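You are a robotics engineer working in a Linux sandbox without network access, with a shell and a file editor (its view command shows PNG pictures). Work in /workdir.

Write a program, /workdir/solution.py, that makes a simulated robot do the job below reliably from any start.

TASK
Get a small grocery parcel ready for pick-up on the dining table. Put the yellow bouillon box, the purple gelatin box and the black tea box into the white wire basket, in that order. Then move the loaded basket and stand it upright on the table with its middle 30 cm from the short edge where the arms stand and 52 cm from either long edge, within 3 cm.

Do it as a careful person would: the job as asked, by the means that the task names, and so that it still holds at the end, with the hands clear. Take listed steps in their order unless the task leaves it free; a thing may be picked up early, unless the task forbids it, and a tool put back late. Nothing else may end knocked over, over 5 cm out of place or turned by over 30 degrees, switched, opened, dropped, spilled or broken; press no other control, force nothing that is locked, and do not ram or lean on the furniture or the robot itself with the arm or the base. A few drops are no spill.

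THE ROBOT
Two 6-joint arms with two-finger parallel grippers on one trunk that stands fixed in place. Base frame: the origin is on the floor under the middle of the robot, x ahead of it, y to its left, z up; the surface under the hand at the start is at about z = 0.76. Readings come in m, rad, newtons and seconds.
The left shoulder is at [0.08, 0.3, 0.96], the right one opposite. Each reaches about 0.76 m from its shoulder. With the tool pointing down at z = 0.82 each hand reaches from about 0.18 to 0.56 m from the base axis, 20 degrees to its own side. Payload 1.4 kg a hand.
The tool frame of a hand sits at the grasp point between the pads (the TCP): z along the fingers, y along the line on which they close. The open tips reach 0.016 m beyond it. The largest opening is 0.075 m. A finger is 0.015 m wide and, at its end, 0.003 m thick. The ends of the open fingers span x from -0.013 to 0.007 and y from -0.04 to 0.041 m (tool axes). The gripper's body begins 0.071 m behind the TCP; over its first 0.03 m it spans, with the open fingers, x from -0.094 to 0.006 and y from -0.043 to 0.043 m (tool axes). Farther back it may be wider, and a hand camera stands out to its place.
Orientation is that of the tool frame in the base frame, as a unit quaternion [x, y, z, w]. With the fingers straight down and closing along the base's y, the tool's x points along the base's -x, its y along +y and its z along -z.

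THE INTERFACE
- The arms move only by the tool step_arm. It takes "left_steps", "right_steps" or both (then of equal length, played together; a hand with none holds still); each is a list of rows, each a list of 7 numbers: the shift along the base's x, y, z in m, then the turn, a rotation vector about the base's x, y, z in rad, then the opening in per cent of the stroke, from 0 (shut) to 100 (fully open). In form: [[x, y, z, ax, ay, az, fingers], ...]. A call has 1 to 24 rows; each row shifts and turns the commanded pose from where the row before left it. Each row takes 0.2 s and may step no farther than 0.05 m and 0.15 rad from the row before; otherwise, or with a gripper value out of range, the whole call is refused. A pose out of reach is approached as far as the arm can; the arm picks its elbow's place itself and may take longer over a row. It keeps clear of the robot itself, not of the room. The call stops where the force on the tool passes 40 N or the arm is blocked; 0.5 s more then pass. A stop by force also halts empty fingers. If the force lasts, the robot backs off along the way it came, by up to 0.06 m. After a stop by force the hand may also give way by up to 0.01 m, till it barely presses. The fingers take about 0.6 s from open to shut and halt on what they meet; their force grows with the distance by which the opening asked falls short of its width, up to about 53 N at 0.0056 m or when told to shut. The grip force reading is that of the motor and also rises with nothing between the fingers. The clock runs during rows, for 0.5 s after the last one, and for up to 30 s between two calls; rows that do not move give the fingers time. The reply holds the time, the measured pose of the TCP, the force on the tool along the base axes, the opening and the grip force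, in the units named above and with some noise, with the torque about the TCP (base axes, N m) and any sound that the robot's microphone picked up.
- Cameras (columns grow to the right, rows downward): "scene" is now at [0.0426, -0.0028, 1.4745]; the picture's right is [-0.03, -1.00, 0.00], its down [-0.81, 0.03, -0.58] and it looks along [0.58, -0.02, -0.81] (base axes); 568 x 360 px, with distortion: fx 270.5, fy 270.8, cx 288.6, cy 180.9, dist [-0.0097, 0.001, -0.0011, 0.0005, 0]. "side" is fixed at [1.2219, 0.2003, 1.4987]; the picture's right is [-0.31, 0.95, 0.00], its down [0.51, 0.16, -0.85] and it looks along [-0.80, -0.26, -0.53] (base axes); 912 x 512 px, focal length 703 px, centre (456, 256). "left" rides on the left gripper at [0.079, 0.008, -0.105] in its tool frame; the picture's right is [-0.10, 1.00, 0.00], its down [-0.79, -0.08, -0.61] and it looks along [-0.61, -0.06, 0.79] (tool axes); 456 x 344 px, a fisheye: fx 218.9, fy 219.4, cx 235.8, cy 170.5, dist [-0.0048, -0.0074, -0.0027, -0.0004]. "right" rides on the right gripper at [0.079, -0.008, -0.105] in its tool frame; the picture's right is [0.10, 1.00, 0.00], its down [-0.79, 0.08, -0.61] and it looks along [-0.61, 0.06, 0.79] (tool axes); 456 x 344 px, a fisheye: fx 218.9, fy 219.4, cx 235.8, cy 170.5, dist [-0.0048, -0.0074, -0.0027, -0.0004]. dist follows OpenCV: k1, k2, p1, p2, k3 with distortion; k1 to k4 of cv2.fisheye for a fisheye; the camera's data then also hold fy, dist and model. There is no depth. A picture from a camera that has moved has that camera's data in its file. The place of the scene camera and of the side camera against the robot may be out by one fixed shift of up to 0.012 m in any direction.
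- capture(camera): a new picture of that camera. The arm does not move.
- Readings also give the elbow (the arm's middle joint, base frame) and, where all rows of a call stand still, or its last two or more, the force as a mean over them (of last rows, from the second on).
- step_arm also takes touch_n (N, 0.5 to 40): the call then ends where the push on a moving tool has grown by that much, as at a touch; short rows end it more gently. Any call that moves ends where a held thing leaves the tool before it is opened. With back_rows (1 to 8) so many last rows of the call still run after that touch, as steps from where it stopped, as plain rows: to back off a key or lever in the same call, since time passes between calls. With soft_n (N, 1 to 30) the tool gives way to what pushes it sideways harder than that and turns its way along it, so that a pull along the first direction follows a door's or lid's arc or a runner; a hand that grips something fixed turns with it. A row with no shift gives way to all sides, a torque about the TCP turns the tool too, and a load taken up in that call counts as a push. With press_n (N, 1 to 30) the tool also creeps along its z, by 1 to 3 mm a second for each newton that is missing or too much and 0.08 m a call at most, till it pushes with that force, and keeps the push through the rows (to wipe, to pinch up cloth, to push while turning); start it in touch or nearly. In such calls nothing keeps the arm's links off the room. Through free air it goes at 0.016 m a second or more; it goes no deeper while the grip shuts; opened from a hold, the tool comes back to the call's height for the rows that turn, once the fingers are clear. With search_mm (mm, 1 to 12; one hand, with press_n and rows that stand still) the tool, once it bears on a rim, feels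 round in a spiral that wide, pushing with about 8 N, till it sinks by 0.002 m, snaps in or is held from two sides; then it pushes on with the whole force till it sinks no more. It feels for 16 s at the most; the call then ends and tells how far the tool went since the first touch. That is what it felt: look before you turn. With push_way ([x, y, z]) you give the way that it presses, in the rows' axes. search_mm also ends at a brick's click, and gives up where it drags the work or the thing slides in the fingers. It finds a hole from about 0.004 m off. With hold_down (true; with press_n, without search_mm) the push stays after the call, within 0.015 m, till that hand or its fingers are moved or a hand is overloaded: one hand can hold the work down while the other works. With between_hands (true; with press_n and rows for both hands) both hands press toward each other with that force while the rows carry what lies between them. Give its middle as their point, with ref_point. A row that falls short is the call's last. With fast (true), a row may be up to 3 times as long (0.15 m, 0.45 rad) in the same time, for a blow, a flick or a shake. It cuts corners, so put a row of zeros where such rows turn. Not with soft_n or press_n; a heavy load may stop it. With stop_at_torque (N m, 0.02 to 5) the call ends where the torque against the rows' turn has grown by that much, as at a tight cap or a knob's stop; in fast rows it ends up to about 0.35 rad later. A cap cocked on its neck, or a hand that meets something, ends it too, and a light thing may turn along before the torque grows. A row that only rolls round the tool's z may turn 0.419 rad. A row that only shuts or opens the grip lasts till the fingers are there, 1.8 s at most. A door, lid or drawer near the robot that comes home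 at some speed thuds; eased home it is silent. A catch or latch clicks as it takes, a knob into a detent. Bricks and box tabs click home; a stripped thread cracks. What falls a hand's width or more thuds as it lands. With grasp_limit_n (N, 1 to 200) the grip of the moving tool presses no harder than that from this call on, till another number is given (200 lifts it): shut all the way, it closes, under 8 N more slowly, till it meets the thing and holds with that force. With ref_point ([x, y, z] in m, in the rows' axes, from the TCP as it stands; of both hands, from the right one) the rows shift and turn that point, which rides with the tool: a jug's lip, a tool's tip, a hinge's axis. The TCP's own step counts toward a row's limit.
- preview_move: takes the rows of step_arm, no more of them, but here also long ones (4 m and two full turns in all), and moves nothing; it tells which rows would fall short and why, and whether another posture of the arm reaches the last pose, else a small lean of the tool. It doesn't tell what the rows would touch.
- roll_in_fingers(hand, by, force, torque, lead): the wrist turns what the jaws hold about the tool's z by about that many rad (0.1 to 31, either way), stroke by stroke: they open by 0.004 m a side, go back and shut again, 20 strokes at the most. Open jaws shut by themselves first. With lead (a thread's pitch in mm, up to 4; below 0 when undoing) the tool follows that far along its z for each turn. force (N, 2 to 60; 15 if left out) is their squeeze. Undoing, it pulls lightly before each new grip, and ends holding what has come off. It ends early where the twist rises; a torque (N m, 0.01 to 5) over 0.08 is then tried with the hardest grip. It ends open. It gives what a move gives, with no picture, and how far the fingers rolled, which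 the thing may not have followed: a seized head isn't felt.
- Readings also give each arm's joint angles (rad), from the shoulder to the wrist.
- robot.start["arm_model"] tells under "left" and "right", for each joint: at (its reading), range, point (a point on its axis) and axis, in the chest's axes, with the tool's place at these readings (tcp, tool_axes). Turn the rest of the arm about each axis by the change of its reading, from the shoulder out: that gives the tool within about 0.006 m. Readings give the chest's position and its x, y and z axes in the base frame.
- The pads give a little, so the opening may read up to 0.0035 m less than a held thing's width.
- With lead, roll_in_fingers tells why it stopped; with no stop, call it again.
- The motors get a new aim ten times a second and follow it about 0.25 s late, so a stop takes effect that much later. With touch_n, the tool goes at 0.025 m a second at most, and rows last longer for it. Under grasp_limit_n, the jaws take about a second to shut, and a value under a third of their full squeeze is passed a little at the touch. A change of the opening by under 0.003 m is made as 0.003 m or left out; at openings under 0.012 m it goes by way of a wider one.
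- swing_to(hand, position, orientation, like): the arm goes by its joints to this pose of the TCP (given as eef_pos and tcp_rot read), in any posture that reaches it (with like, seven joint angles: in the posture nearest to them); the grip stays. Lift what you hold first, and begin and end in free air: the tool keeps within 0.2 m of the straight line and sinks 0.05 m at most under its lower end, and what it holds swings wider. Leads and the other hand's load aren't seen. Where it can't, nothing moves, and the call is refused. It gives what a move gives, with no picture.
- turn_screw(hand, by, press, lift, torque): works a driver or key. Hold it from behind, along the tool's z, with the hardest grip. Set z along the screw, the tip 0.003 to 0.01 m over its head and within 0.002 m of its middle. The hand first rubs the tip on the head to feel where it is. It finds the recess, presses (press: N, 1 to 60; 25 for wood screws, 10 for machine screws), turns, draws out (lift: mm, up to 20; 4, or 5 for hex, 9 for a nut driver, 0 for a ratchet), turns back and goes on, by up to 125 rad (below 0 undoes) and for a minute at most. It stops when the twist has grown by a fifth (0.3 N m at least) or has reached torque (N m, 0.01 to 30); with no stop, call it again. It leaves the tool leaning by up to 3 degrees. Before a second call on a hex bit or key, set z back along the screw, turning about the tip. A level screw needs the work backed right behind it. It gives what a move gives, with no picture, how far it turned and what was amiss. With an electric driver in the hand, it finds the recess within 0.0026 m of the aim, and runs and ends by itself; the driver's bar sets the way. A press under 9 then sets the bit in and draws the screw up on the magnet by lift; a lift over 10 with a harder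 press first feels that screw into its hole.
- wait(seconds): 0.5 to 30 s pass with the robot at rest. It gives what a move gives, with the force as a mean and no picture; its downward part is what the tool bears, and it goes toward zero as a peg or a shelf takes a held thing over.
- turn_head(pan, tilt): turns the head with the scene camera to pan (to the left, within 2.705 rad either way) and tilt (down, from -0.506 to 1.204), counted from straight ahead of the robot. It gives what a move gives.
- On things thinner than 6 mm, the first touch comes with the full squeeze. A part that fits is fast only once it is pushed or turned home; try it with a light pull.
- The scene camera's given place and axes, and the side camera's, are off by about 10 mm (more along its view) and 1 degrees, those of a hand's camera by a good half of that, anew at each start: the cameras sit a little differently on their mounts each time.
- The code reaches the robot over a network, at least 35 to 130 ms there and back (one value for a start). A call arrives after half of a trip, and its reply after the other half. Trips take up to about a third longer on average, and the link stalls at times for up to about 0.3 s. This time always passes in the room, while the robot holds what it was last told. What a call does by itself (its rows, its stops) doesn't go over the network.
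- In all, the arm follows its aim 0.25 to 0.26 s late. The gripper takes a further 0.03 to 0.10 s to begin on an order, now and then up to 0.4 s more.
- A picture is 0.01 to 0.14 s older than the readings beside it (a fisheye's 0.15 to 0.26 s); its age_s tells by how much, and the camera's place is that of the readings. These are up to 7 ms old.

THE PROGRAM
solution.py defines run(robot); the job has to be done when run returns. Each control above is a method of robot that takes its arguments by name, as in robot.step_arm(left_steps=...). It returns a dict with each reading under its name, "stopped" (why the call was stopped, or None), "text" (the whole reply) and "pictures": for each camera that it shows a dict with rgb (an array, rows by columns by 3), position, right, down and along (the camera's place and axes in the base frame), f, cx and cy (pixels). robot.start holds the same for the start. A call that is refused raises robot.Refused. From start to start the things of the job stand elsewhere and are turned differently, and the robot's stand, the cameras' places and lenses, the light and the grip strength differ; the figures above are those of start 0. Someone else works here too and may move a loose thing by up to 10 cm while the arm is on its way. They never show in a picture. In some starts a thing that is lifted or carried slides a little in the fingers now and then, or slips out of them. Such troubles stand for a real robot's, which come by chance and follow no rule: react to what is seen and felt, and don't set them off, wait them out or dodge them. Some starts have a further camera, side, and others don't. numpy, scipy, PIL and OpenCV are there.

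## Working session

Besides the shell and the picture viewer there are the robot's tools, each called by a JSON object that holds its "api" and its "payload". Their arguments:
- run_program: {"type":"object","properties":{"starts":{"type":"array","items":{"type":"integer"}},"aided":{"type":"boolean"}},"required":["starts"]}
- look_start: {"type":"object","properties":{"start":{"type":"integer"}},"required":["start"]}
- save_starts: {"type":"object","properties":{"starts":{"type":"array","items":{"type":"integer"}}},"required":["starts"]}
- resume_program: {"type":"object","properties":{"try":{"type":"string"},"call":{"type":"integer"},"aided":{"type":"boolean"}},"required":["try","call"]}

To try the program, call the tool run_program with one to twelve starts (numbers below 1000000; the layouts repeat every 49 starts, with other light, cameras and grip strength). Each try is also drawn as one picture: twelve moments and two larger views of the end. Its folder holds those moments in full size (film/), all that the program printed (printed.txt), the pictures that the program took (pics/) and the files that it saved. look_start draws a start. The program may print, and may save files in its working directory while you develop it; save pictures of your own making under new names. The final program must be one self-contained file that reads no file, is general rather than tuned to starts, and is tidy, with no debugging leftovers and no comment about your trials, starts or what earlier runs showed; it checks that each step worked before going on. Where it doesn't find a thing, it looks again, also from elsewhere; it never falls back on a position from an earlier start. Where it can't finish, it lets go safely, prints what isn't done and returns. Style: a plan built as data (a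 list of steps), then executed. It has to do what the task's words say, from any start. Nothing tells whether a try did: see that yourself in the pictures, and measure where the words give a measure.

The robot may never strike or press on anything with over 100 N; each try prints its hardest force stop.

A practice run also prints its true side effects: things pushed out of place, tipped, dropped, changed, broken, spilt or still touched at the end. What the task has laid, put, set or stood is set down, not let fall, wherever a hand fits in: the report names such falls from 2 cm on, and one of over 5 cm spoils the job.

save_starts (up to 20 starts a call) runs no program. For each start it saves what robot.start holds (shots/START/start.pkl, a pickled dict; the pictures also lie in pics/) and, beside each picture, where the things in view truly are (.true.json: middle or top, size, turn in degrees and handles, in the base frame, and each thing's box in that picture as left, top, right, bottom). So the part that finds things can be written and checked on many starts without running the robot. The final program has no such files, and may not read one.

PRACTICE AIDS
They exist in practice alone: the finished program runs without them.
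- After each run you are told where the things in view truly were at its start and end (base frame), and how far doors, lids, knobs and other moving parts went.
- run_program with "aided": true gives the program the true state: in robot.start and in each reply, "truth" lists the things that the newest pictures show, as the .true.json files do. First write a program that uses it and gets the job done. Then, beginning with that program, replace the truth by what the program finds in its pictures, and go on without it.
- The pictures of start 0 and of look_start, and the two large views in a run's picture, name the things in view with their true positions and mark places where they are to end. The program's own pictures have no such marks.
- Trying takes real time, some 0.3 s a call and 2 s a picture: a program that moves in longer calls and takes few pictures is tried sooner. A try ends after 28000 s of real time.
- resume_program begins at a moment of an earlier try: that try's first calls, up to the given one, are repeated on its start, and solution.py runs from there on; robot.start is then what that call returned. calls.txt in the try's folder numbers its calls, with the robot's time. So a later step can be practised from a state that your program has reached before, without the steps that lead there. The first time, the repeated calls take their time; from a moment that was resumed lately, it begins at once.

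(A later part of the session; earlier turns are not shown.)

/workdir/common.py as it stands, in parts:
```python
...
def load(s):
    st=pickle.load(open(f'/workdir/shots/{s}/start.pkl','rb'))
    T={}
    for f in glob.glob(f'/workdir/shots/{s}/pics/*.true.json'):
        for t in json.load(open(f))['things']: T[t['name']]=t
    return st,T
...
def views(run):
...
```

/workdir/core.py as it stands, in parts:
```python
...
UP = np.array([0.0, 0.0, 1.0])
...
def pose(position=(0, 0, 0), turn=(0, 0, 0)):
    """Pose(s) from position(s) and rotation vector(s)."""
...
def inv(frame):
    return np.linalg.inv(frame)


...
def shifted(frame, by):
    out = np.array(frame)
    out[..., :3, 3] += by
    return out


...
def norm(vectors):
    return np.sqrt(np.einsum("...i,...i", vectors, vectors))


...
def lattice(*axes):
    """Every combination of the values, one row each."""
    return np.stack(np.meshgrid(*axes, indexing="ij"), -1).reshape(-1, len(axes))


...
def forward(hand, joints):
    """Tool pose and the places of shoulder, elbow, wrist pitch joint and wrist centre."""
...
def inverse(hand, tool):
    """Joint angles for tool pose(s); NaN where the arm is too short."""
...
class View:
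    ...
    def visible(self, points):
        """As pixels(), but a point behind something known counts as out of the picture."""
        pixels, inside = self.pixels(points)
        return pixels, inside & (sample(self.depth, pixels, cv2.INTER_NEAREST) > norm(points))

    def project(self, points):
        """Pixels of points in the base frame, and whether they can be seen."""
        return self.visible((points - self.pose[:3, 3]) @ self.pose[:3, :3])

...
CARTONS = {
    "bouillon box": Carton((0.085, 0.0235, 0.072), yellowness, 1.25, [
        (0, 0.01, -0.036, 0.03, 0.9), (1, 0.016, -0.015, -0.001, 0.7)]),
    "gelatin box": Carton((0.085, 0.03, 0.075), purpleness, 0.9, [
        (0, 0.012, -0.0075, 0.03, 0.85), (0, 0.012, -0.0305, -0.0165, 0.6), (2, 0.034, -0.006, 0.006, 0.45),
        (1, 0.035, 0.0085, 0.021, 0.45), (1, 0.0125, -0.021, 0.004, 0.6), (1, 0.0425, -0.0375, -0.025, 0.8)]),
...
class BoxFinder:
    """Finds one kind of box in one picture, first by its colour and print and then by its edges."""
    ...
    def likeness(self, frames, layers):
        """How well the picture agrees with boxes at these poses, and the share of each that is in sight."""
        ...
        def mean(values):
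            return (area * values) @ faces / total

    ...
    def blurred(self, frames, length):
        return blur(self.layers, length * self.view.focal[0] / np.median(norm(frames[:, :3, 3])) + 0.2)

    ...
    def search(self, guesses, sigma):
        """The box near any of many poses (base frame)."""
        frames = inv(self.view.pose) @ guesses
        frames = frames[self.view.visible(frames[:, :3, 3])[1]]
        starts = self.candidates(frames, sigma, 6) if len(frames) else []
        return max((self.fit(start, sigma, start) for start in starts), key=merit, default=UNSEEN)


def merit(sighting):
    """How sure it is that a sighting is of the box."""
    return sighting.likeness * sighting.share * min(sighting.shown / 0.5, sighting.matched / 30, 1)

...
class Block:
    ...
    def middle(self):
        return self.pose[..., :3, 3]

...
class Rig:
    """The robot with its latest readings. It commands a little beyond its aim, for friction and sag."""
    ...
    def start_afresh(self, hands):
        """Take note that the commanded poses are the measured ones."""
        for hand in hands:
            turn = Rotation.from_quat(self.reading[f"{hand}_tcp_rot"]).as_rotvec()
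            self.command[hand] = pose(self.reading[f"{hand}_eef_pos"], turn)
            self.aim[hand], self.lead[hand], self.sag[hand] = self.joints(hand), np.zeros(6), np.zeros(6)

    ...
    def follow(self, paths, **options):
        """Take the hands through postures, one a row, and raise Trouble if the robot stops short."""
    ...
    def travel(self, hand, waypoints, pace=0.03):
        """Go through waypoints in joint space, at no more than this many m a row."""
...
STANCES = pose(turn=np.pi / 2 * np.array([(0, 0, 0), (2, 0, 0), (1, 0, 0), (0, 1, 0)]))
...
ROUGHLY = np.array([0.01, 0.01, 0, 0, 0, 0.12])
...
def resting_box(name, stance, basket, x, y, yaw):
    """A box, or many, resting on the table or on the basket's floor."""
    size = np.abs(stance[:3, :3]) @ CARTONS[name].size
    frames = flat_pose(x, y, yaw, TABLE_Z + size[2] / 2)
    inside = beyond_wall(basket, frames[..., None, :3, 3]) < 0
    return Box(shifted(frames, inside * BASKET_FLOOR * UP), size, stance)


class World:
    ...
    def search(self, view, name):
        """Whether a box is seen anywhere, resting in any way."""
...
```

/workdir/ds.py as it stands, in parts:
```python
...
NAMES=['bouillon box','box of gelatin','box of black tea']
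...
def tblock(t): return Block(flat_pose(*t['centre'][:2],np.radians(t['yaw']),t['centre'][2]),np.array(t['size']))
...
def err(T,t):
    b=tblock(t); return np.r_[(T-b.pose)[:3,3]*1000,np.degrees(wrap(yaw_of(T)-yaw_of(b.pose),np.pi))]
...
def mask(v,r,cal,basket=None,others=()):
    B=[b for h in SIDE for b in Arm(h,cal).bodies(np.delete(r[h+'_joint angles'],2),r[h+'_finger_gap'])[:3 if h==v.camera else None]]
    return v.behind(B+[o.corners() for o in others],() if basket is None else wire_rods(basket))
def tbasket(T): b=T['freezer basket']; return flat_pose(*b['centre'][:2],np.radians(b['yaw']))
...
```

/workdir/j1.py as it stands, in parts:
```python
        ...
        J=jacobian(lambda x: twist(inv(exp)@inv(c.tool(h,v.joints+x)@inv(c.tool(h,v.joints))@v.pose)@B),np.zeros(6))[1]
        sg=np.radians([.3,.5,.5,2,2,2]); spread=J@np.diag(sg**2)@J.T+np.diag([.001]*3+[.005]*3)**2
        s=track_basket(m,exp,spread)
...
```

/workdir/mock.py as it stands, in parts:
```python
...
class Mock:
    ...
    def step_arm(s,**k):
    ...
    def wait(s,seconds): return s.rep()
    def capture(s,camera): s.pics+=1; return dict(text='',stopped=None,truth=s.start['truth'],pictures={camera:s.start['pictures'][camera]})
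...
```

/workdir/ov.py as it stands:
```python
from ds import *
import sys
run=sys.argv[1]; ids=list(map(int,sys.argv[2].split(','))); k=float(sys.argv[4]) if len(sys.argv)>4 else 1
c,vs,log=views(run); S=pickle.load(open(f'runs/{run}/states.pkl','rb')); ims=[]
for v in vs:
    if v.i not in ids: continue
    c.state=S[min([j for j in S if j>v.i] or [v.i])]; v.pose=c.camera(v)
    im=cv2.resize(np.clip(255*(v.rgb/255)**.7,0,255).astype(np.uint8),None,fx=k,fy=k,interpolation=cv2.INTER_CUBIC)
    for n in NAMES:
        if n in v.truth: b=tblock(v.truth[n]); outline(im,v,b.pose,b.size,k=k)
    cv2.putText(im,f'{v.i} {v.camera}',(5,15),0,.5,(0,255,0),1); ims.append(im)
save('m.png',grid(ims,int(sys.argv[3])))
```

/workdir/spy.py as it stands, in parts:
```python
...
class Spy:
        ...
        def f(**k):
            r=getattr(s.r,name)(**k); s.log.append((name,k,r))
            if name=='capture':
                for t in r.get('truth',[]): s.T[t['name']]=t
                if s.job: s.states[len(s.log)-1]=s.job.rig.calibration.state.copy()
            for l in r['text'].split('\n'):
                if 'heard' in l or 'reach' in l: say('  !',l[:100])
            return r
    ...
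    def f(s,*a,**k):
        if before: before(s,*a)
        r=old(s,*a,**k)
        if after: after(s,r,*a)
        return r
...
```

View /workdir/v/m.png

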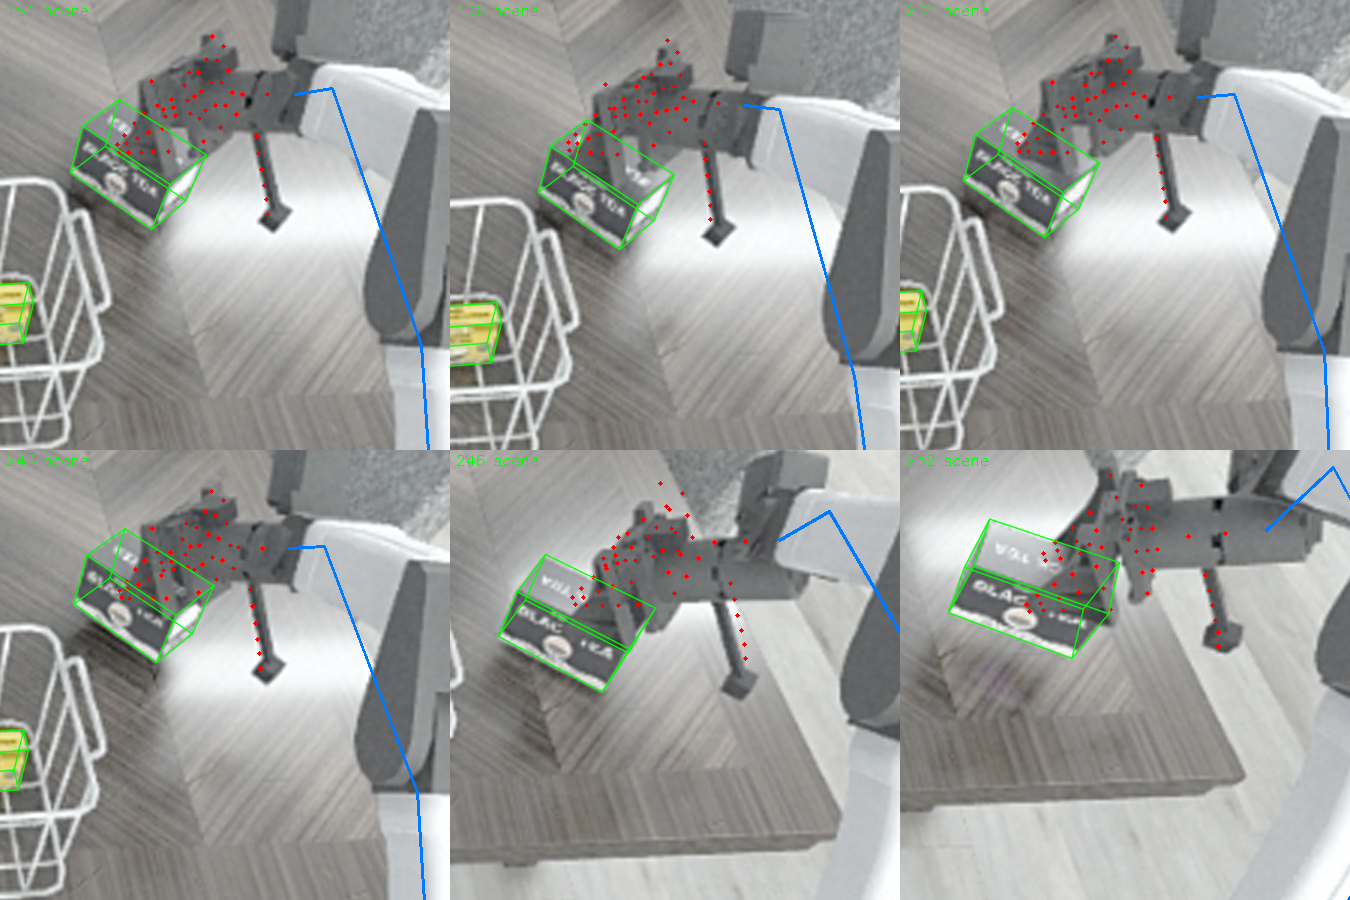

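```bash
cd /workdir; sed -n 243,249p runs/012_start0/calls.txt; cat > solution.py <<'E'
import numpy as np
def run(robot):
    r=robot.start; z=[0,0,0,0,0,0,0]
    def show(tag,r): print(tag,r['time_s'],r['right_eef_pos'],r['right_joint angles'],r['right_wrist_force'],r['stopped'])
    def tea(cam='scene'):
        p=robot.capture(camera=cam); print('   tea',[(t['centre'],t['yaw'],t.get('tilt')) for t in p['truth'] if 'tea' in t['name']],p['pictures'][cam]['position'] if cam!='scene' else '')
    show('start',r)
    for i in range(6): tea('right')
    for i in range(8):
        r=robot.step_arm(right_steps=[z]); show('still',r); tea('right')
    r=robot.wait(seconds=3); show('wait',r); tea('right'); tea('right')
    r=robot.step_arm(right_steps=[[0,0,.01,0,0,0,0]]*8+[z]); show('up',r); tea()
    for i in range(3):
        r=robot.step_arm(right_steps=[z]); show('still',r); tea()
    P=np.array(r['right_eef_pos']); Q=list(r['right_tcp_rot'])
    for i in range(3):
        r=robot.swing_to(hand='right',position=P.tolist(),orientation=Q); show('swing',r)
        r=robot.step_arm(right_steps=[z]); show('still',r)
        r=robot.step_arm(right_steps=[[0,0,.02,0,0,0,0]]*2+[[0,0,-.02,0,0,0,0]]*2+[z]); show('updown',r)
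E
```

```text
243 356.2 s capture
244 356.3 s capture
245 358.8 s step_arm
246 358.8 s capture
247 359.0 s capture
248 362.3 s step_arm
249 363.2 s step_arm
```

{"api": "resume_program", "payload": {"try": "012_start0", "call": 245, "aided": true}}

```text
start 0: the program ran to its end; ended at 383 s after 42 calls; force stops 0; side effects: box black tea is still touched; picture: runs/013_start0/film.png
truly, at the start (base frame, m): bouillon box middle [0.525, 0.343, 0.796], turned -93.0 degrees; chest basket top [0.501, 0.083, 0.766], turned 0.0 degrees; box of gelatin middle [0.461, -0.387, 0.797], turned 25.0 degrees; box of black tea middle [0.694, -0.309, 0.797], turned 40.0 degrees; freezer basket middle [0.501, 0.083, 0.845], turned 0.0 degrees; dining table top [1.36, -0.07, 0.76], turned -90.0 degrees
truly, at the end (base frame, m): bouillon box middle [0.489, -0.111, 0.802], turned -87.0 degrees; chest basket top [0.46, -0.003, 0.766], turned 2.0 degrees; box of gelatin middle [0.48, 0.089, 0.803], turned 67.0 degrees; box of black tea middle [0.589, -0.381, 0.902], turned 49.0 degrees; freezer basket middle [0.46, -0.003, 0.845], turned 2.0 degrees; dining table top [1.36, -0.07, 0.76], turned -90.0 degrees
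.8394] [-0.346, 0.932, 0.0, 1.168, 0.668, 0.73, -0.904] [-2.5, 0.7, -2.7] None
   tea [([0.59, -0.38, 0.828], 49.0, 1)] [ 0.5028 -0.4829  0.8427]
still 364.0 [0.5883, -0.3827, 0.8395] [-0.346, 0.932, 0.0, 1.168, 0.668, 0.73, -0.904] [-1.9, 1.5, -1.9] None
   tea [([0.59, -0.38, 0.829], 49.0, 1)] [ 0.5028 -0.4829  0.8428]
still 364.8 [0.5884, -0.3826, 0.8396] [-0.346, 0.932, 0.0, 1.168, 0.668, 0.73, -0.904] [-2.0, 1.8, -2.6] None
   tea [([0.59, -0.38, 0.829], 49.0, 1)] [ 0.503  -0.4831  0.843 ]
still 365.6 [0.5884, -0.3826, 0.8397] [-0.346, 0.932, 0.0, 1.168, 0.668, 0.73, -0.904] [-1.5, 2.1, -2.6] None
   tea [([0.59, -0.38, 0.829], 49.0, 1)] [ 0.503  -0.4832  0.843 ]
wait 369.2 [0.5891, -0.383, 0.8405] [-0.346, 0.932, 0.0, 1.164, 0.67, 0.73, -0.904] [-2.6, 0.9, -1.9] None
   tea [([0.59, -0.38, 0.83], 49.0, 1)] [ 0.5036 -0.4833  0.8437]
   tea [([0.59, -0.38, 0.83], 49.0, 1)] [ 0.5036 -0.4833  0.8437]
up 371.6 [0.5898, -0.3835, 0.9138] [-0.346, 0.899, 0.0, 0.927, 0.96, 0.73, -0.904] [1.0, -0.3, -2.4] None
   tea [([0.59, -0.381, 0.901], 49.0, 1)] 
still 372.4 [0.5898, -0.3835, 0.9139] [-0.346, 0.899, 0.0, 0.927, 0.96, 0.73, -0.904] [1.7, 0.5, -2.6] None
   tea [([0.59, -0.381, 0.902], 49.0, 1)] 
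still 373.2 [0.5899, -0.3836, 0.914] [-0.346, 0.899, 0.0, 0.927, 0.96, 0.73, -0.904] [2.3, -0.5, -2.9] None
   tea [([0.59, -0.381, 0.902], 49.0, 1)] 
still 374.0 [0.5899, -0.3836, 0.9141] [-0.346, 0.899, 0.0, 0.927, 0.96, 0.73, -0.904] [2.5, 0.2, -2.7] None
   tea [([0.59, -0.381, 0.902], 49.0, 1)] 
swing 374.8 [0.5894, -0.3831, 0.9154] [-0.346, 0.894, 0.0, 0.929, 0.962, 0.73, -0.902] [1.3, -2.2, 0.6] None
still 375.6 [0.5894, -0.3831, 0.9155] [-0.346, 0.894, 0.0, 0.929, 0.962, 0.73, -0.902] [2.1, -2.0, 1.0] None
updown 377.1 [0.5866, -0.3819, 0.9123] [-0.346, 0.892, 0.0, 0.944, 0.96, 0.73, -0.902] [-2.9, 2.0, -1.4] None
swing 377.8 [0.5866, -0.3819, 0.9123] [-0.346, 0.892, 0.0, 0.944, 0.96, 0.73, -0.902] [-3.0, 1.3, -1.5] None
still 378.6 [0.5866, -0.3819, 0.9123] [-0.346, 0.892, 0.0, 0.944, 0.96, 0.73, -0.902] [-3.1, 1.6, -1.0] None
updown 380.1 [0.5878, -0.3827, 0.9151] [-0.346, 0.89, 0.0, 0.935, 0.962, 0.73, -0.902] [2.3, -0.8, 0.4] None
swing 380.9 [0.5878, -0.3827, 0.915] [-0.346, 0.89, 0.0, 0.935, 0.963, 0.73, -0.902] [-0.9, 0.5, -0.4] None
still 381.8 [0.5878, -0.3827, 0.9149] [-0.346, 0.89, 0.0, 0.935, 0.963, 0.73, -0.902] [-0.9, 0.2, -1.0] None
updown 383.3 [0.5884, -0.3828, 0.9145] [-0.346, 0.89, 0.0, 0.939, 0.956, 0.73, -0.902] [-2.7, 2.0, -0.3] None
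```

```bash
cd /workdir; head -22 runs/013_start0/printed.txt; ls -l --time-style=full-iso runs/013_start0 | cut -c30-
```

```text
start 358.8 [0.5895, -0.3833, 0.8389] [-0.346, 0.934, 0.0, 1.171, 0.658, 0.73, -0.906] [-5.2, 3.1, -2.8] None
   tea [([0.565, -0.371, 0.804], 50.0, 5)] [ 0.5032 -0.4835  0.8419]
   tea [([0.566, -0.371, 0.805], 50.0, 4)] [ 0.5027 -0.4833  0.8419]
   tea [([0.567, -0.372, 0.806], 50.0, 4)] [ 0.5024 -0.4833  0.8416]
   tea [([0.568, -0.372, 0.807], 50.0, 4)] [ 0.5016 -0.4828  0.8408]
   tea [([0.569, -0.372, 0.807], 50.0, 4)] [ 0.501  -0.4828  0.8404]
   tea [([0.57, -0.373, 0.809], 50.0, 4)] [ 0.5006 -0.4826  0.8402]
still 359.9 [0.5881, -0.3827, 0.839] [-0.346, 0.934, 0.0, 1.168, 0.67, 0.73, -0.906] [-5.5, 2.1, -3.0] None
   tea [([0.589, -0.38, 0.828], 49.0, 1)] [ 0.5027 -0.483   0.8423]
still 360.6 [0.5882, -0.3827, 0.8391] [-0.346, 0.934, 0.0, 1.168, 0.67, 0.73, -0.906] [-4.4, 2.6, -2.8] None
   tea [([0.589, -0.38, 0.828], 49.0, 1)] [ 0.5028 -0.483   0.8424]
still 361.6 [0.5882, -0.3826, 0.8392] [-0.346, 0.932, 0.0, 1.168, 0.668, 0.73, -0.904] [-1.9, 1.6, -4.0] None
   tea [([0.589, -0.38, 0.828], 49.0, 1)] [ 0.5027 -0.4828  0.8425]
still 362.4 [0.5882, -0.3826, 0.8393] [-0.346, 0.932, 0.0, 1.168, 0.668, 0.73, -0.904] [-2.2, 1.1, -2.1] None
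   tea [([0.59, -0.38, 0.828], 49.0, 1)] [ 0.5027 -0.4829  0.8426]
still 363.2 [0.5883, -0.3827, 0.8394] [-0.346, 0.932, 0.0, 1.168, 0.668, 0.73, -0.904] [-2.5, 0.7, -2.7] None
   tea [([0.59, -0.38, 0.828], 49.0, 1)] [ 0.5028 -0.4829  0.8427]
still 364.0 [0.5883, -0.3827, 0.8395] [-0.346, 0.932, 0.0, 1.168, 0.668, 0.73, -0.904] [-1.9, 1.5, -1.9] None
   tea [([0.59, -0.38, 0.829], 49.0, 1)] [ 0.5028 -0.4829  0.8428]
still 364.8 [0.5884, -0.3826, 0.8396] [-0.346, 0.932, 0.0, 1.168, 0.668, 0.73, -0.904] [-2.0, 1.8, -2.6] None
   tea [([0.59, -0.38, 0.829], 49.0, 1)] [ 0.503  -0.4831  0.843 ]
still 365.6 [0.5884, -0.3826, 0.8397] [-0.346, 0.932, 0.0, 1.168, 0.668, 0.73, -0.904] [-1.5, 2.1, -2.6] None

744 1970-01-01 00:00:00.000000000 +0000 calls.txt
096 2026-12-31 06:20:16.863453992 +0000 film
823 1970-01-01 00:00:00.000000000 +0000 film.png
096 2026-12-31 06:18:17.461937883 +0000 pics
762 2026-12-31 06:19:01.637370370 +0000 printed.txt
144 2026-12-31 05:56:32.391085529 +0000 solution.py
```

```bash
cd /workdir; sed -i 's/sg=np.radians(\[.3,.5,.5,2,2,2\])/sg=np.radians([.5,1.5,1.5,2,1.5,1])/' j1.py; (python3 j1.py 010_start0 010_start1 010_start4 010_start6 010_start7 010_start9 012_start0 & python3 j1.py 010_start12 010_start13 010_start29 010_start32 010_start41 010_start48 012_start1; wait); python3 - <<'E'
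import pickle,numpy as np,collections
np.set_printoptions(suppress=True,linewidth=170)
O=pickle.load(open('/tmp/j_010_start0.pkl','rb'))+pickle.load(open('/tmp/j_010_start12.pkl','rb'))
e=np.array([np.linalg.norm(o[5]) for o in O]); print(len(e),np.percentile(e,[50,75,90,95,99]).round(1))
for o in O:
    if np.linalg.norm(o[5])>5: print(o[0],o[1],o[2][0],o[3].round(2),np.degrees(o[4]).round(1),o[5].round(),o[6],o[8])
E
```

```text
409 [ 2.1  2.7  3.6  4.3 15.5]
010_start0 29 r [0.29 0.96 0.68 1.   0.7  1.57] [-0.1 -1.6 -3.3 -1.6  0.2  0.6] [ 5.  0. 37.] 265 0.0
010_start0 33 r [ 1.12  0.57  0.96  1.35  2.45 -1.67] [ 0.1  1.4  1.2 -0.1  0.4 -0.2] [  1.   2. -16.] 287 0.1
010_start1 13 l [ 1.18  0.15  1.96  0.54  2.42 -1.64] [-0.  -0.5 -0.4 -0.6  0.5 -0.5] [ 2. -2.  7.] 322 0.0
010_start1 91 r [-0.25  0.58  1.77  0.2   0.72 -0.91] [ -3.3   9.1   2.9  -8.9 -12.1   1.5] [-16.   4. -50.] 103 0.1
010_start1 97 r [-0.25  0.6   1.77  0.21  0.72 -0.9 ] [ -2.6   6.9   5.7 -10.6 -10.2   3.4] [-22.   8. -47.] 86 12.6
010_start9 72 r [ 0.03  1.21  0.59  1.35  0.61 -1.5 ] [ 0.5  0.4 -0.3 -0.6  0.   0.8] [ 1.  5. -2.] 92 13.3
012_start0 27 r [-0.03  0.52  0.68  1.45  0.87 -1.68] [-0.2 -1.1 -1.7 -0.4  0.2  0.3] [-1. -2. 19.] 288 0.1
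010_start48 36 r [-0.12  0.98  0.68  1.4   0.6   1.54] [0.2 0.7 1.  0.8 0.2 0.2] [ -3.   2. -11.] 266 0.1
012_start1 17 l [ 1.18  0.15  1.97  0.52  2.43 -1.65] [ 0.2 -0.6  0.1 -0.6  0.7 -0.2] [-0. -0.  5.] 320 0.1
012_start1 175 r [-0.02  0.94  0.87  1.27  1.53 -0.98] [ 0.9  0.2  0.2 -0.5 -0.2  0.7] [ 1.  8. -2.] 144 0.1
012_start1 183 r [-0.02  0.93  0.93  1.24  1.53 -0.96] [ 0.8  0.3  0.2 -0.6 -0.3  0.6] [ 1.  8. -3.] 144 12.3
```

```bash
cd /workdir; tail -48 runs/013_start0/calls.txt | sed -n 5,16p; cat > e5.py <<'E'

def run(robot):
    rig=Rig(robot); h='right'; rig.opening[h]=0.0; z=[0]*7
    def tea():
        p=robot.capture(camera='right'); return np.array([t['centre'] for t in p['truth'] if 'tea' in t['name']][0])
    def probe(tag):
        a=tea()-rig.reading['right_eef_pos']; t=rig.reading['time_s']; F=rig.reading['right_wrist_force']
        rig.reading=robot.step_arm(right_steps=[z]); b=tea()-rig.reading['right_eef_pos']
        rig.reading=robot.wait(seconds=1.5); c=tea()-rig.reading['right_eef_pos']
        print(tag,((a-c)*1000).round(),((b-c)*1000).round(),F,flush=True)
    rig.reading=robot.wait(seconds=1.5); rig.start_afresh([h])
    B=inverse(h,shifted(forward(h,rig.aim[h])[0],.04*UP))
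    A=inverse(h,shifted(forward(h,np.array([-0.159,1.237,0.675,0.513,0.929,-0.44]))[0],[-.01,0,.04]))
    rig.travel(h,[rig.aim[h],B],.01); probe('up')
    def go(q,s):
        a=rig.aim[h]; rig.follow({h:[a+(q-a)*x for x in s]})
    lin=lambda n:np.linspace(0,1,n+1)[1:]
    ease=lambda n:(1-np.cos(np.pi*lin(n)))/2
    for tag,s in [('lin5',lin(5)),('lin3',lin(3)),('lin10',lin(10)),('ease8',ease(8)),('lin5+2',np.r_[lin(5),1,1])]:
        go(A,s); probe('A '+tag); go(B,s); probe('B '+tag)
E
cat core.py e5.py > solution.py
```

```text
244 356.3 s capture
245 358.8 s step_arm
246 358.8 s capture
247 358.9 s capture
248 358.9 s capture
249 359.0 s capture
250 359.0 s capture
251 359.1 s capture
252 359.9 s step_arm
253 359.9 s capture
254 360.6 s step_arm
255 360.7 s capture
```

{"api": "resume_program", "payload": {"try": "012_start0", "call": 245, "aided": true}}

```text
start 0: the program ran to its end; ended at 416 s after 67 calls; force stops 0; side effects: box black tea is still touched; picture: runs/014_start0/film.png
truly, at the start (base frame, m): bouillon box middle [0.525, 0.343, 0.796], turned -93.0 degrees; chest basket top [0.501, 0.083, 0.766], turned 0.0 degrees; box of gelatin middle [0.461, -0.387, 0.797], turned 25.0 degrees; box of black tea middle [0.694, -0.309, 0.797], turned 40.0 degrees; freezer basket middle [0.501, 0.083, 0.845], turned 0.0 degrees; dining table top [1.36, -0.07, 0.76], turned -90.0 degrees
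truly, at the end (base frame, m): bouillon box middle [0.489, -0.111, 0.802], turned -87.0 degrees; chest basket top [0.46, -0.003, 0.766], turned 2.0 degrees; box of gelatin middle [0.48, 0.089, 0.803], turned 67.0 degrees; box of black tea middle [0.587, -0.383, 0.864], turned 49.0 degrees; freezer basket middle [0.46, -0.003, 0.845], turned 2.0 degrees; dining table top [1.36, -0.07, 0.76], turned -90.0 degrees
up [ 0. -0.  0.] [ 0. -0.  0.] [-0.5, -0.8, -3.3]
A lin5 [ 7. -1. 11.] [-0.  0.  1.] [13.1, -2.7, -0.9]
B lin5 [-12.   5. -13.] [ 0.  0. -1.] [-3.3, 2.5, -3.4]
A lin3 [15. -1. 23.] [-0.  0. -0.] [16.1, -1.2, 0.3]
B lin3 [-20.   8. -20.] [0. 0. 0.] [-5.5, 3.1, -3.3]
A lin10 [-0.  0. -1.] [-0.  0. -0.] [3.8, -0.4, 1.0]
B lin10 [ 0. -0.  0.] [ 0. -0.  0.] [-1.6, 1.7, -2.8]
A ease8 [ 0. -0.  1.] [-0. -1.  1.] [4.1, -1.0, 1.7]
B ease8 [ 1. -0.  0.] [ 0. -0. -1.] [-3.7, 2.0, -3.9]
A lin5+2 [ 5. -1.  9.] [-0.  0. -0.] [8.0, -1.3, 1.0]
B lin5+2 [-7.  3. -8.] [ 0. -0. -1.] [-2.9, 2.6, -3.7]
```

```bash
cd /workdir; cat > t21.py <<'E'
from ds import *
import sys,time
for run,i in (('012_start0',41),('012_start1',41),('012_start1',86)):
    c,vs,log=views(run); v=[x for x in vs if x.i==i][0]; T=v.truth; B=tbasket(T)
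    m=mask(v,v.last,c,B,[tblock(T[n]) for n in NAMES[:2]]); f=BoxFinder(m,CARTONS['tea box']); b=tblock(T[NAMES[2]])
    places=lattice(np.arange(0.2, 1.0, 0.011), np.arange(-0.7, 0.7, 0.011), np.radians(np.arange(0,180,15)))
    G=resting_box('tea box',STANCES[0],B,*places.T).pose; F=inv(v.pose)@G; ok=m.visible(F[:,:3,3])[1]
    print(run,i,'centre visible',m.project(b.middle[None])[1],ok.mean())
    F=F[ok];G=G[ok]; L=f.blurred(F,.005); l,s=np.hstack([f.likeness(p,L) for p in np.array_split(F,50)]); sc=l*np.sqrt(s); near=norm(G[:,:2,3]-b.middle[:2])<.015
    o=np.argsort(-sc); print('best',[(G[j,:2,3].round(2).tolist(),round(float(sc[j]),2)) for j in o[:4]],'near',sc[near].max(initial=-1),np.flatnonzero(near[o])[:1], 'true',f.likeness((inv(v.pose)@b.pose)[None],L))
    r=f.search(G,ROUGHLY); print(merit(r),err(v.pose@r.pose,T[NAMES[2]]))
E
python3 t21.py; python3 ov.py 012_start1 41 1 2
```

```text
012_start0 41 centre visible [ True] 0.911494006849315
best [([0.59, 0.0], 0.38), ([0.59, -0.05], 0.38), ([0.54, -0.05], 0.35), ([0.62, -0.25], 0.35)] near 0.27762756 [116] true (array([0.3515], dtype=float32), array([0.999], dtype=float32))
0.16224696474560235 [-76.0691  56.0809  -0.0118   0.8023]
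012_start1 41 centre visible [ True] 0.8805650684931506
best [([0.59, -0.01], 0.36), ([0.81, -0.5], 0.36), ([0.81, -0.51], 0.36), ([0.82, -0.5], 0.36)] near 0.12018075 [9489] true (array([0.2044], dtype=float32), array([0.9989], dtype=float32))
0.16124333925307935 [  1.571  318.2771   6.2216 -53.2557]
012_start1 86 centre visible [ True] 0.8829195205479452
best [([0.59, -0.01], 0.38), ([0.81, -0.5], 0.36), ([0.79, -0.49], 0.36), ([0.82, -0.5], 0.36)] near 0.11997764 [9218] true (array([0.2044], dtype=float32), array([0.9989], dtype=float32))
0.15789915727135914 [ 15.7871 318.0907   6.6161 -53.524 ]
```

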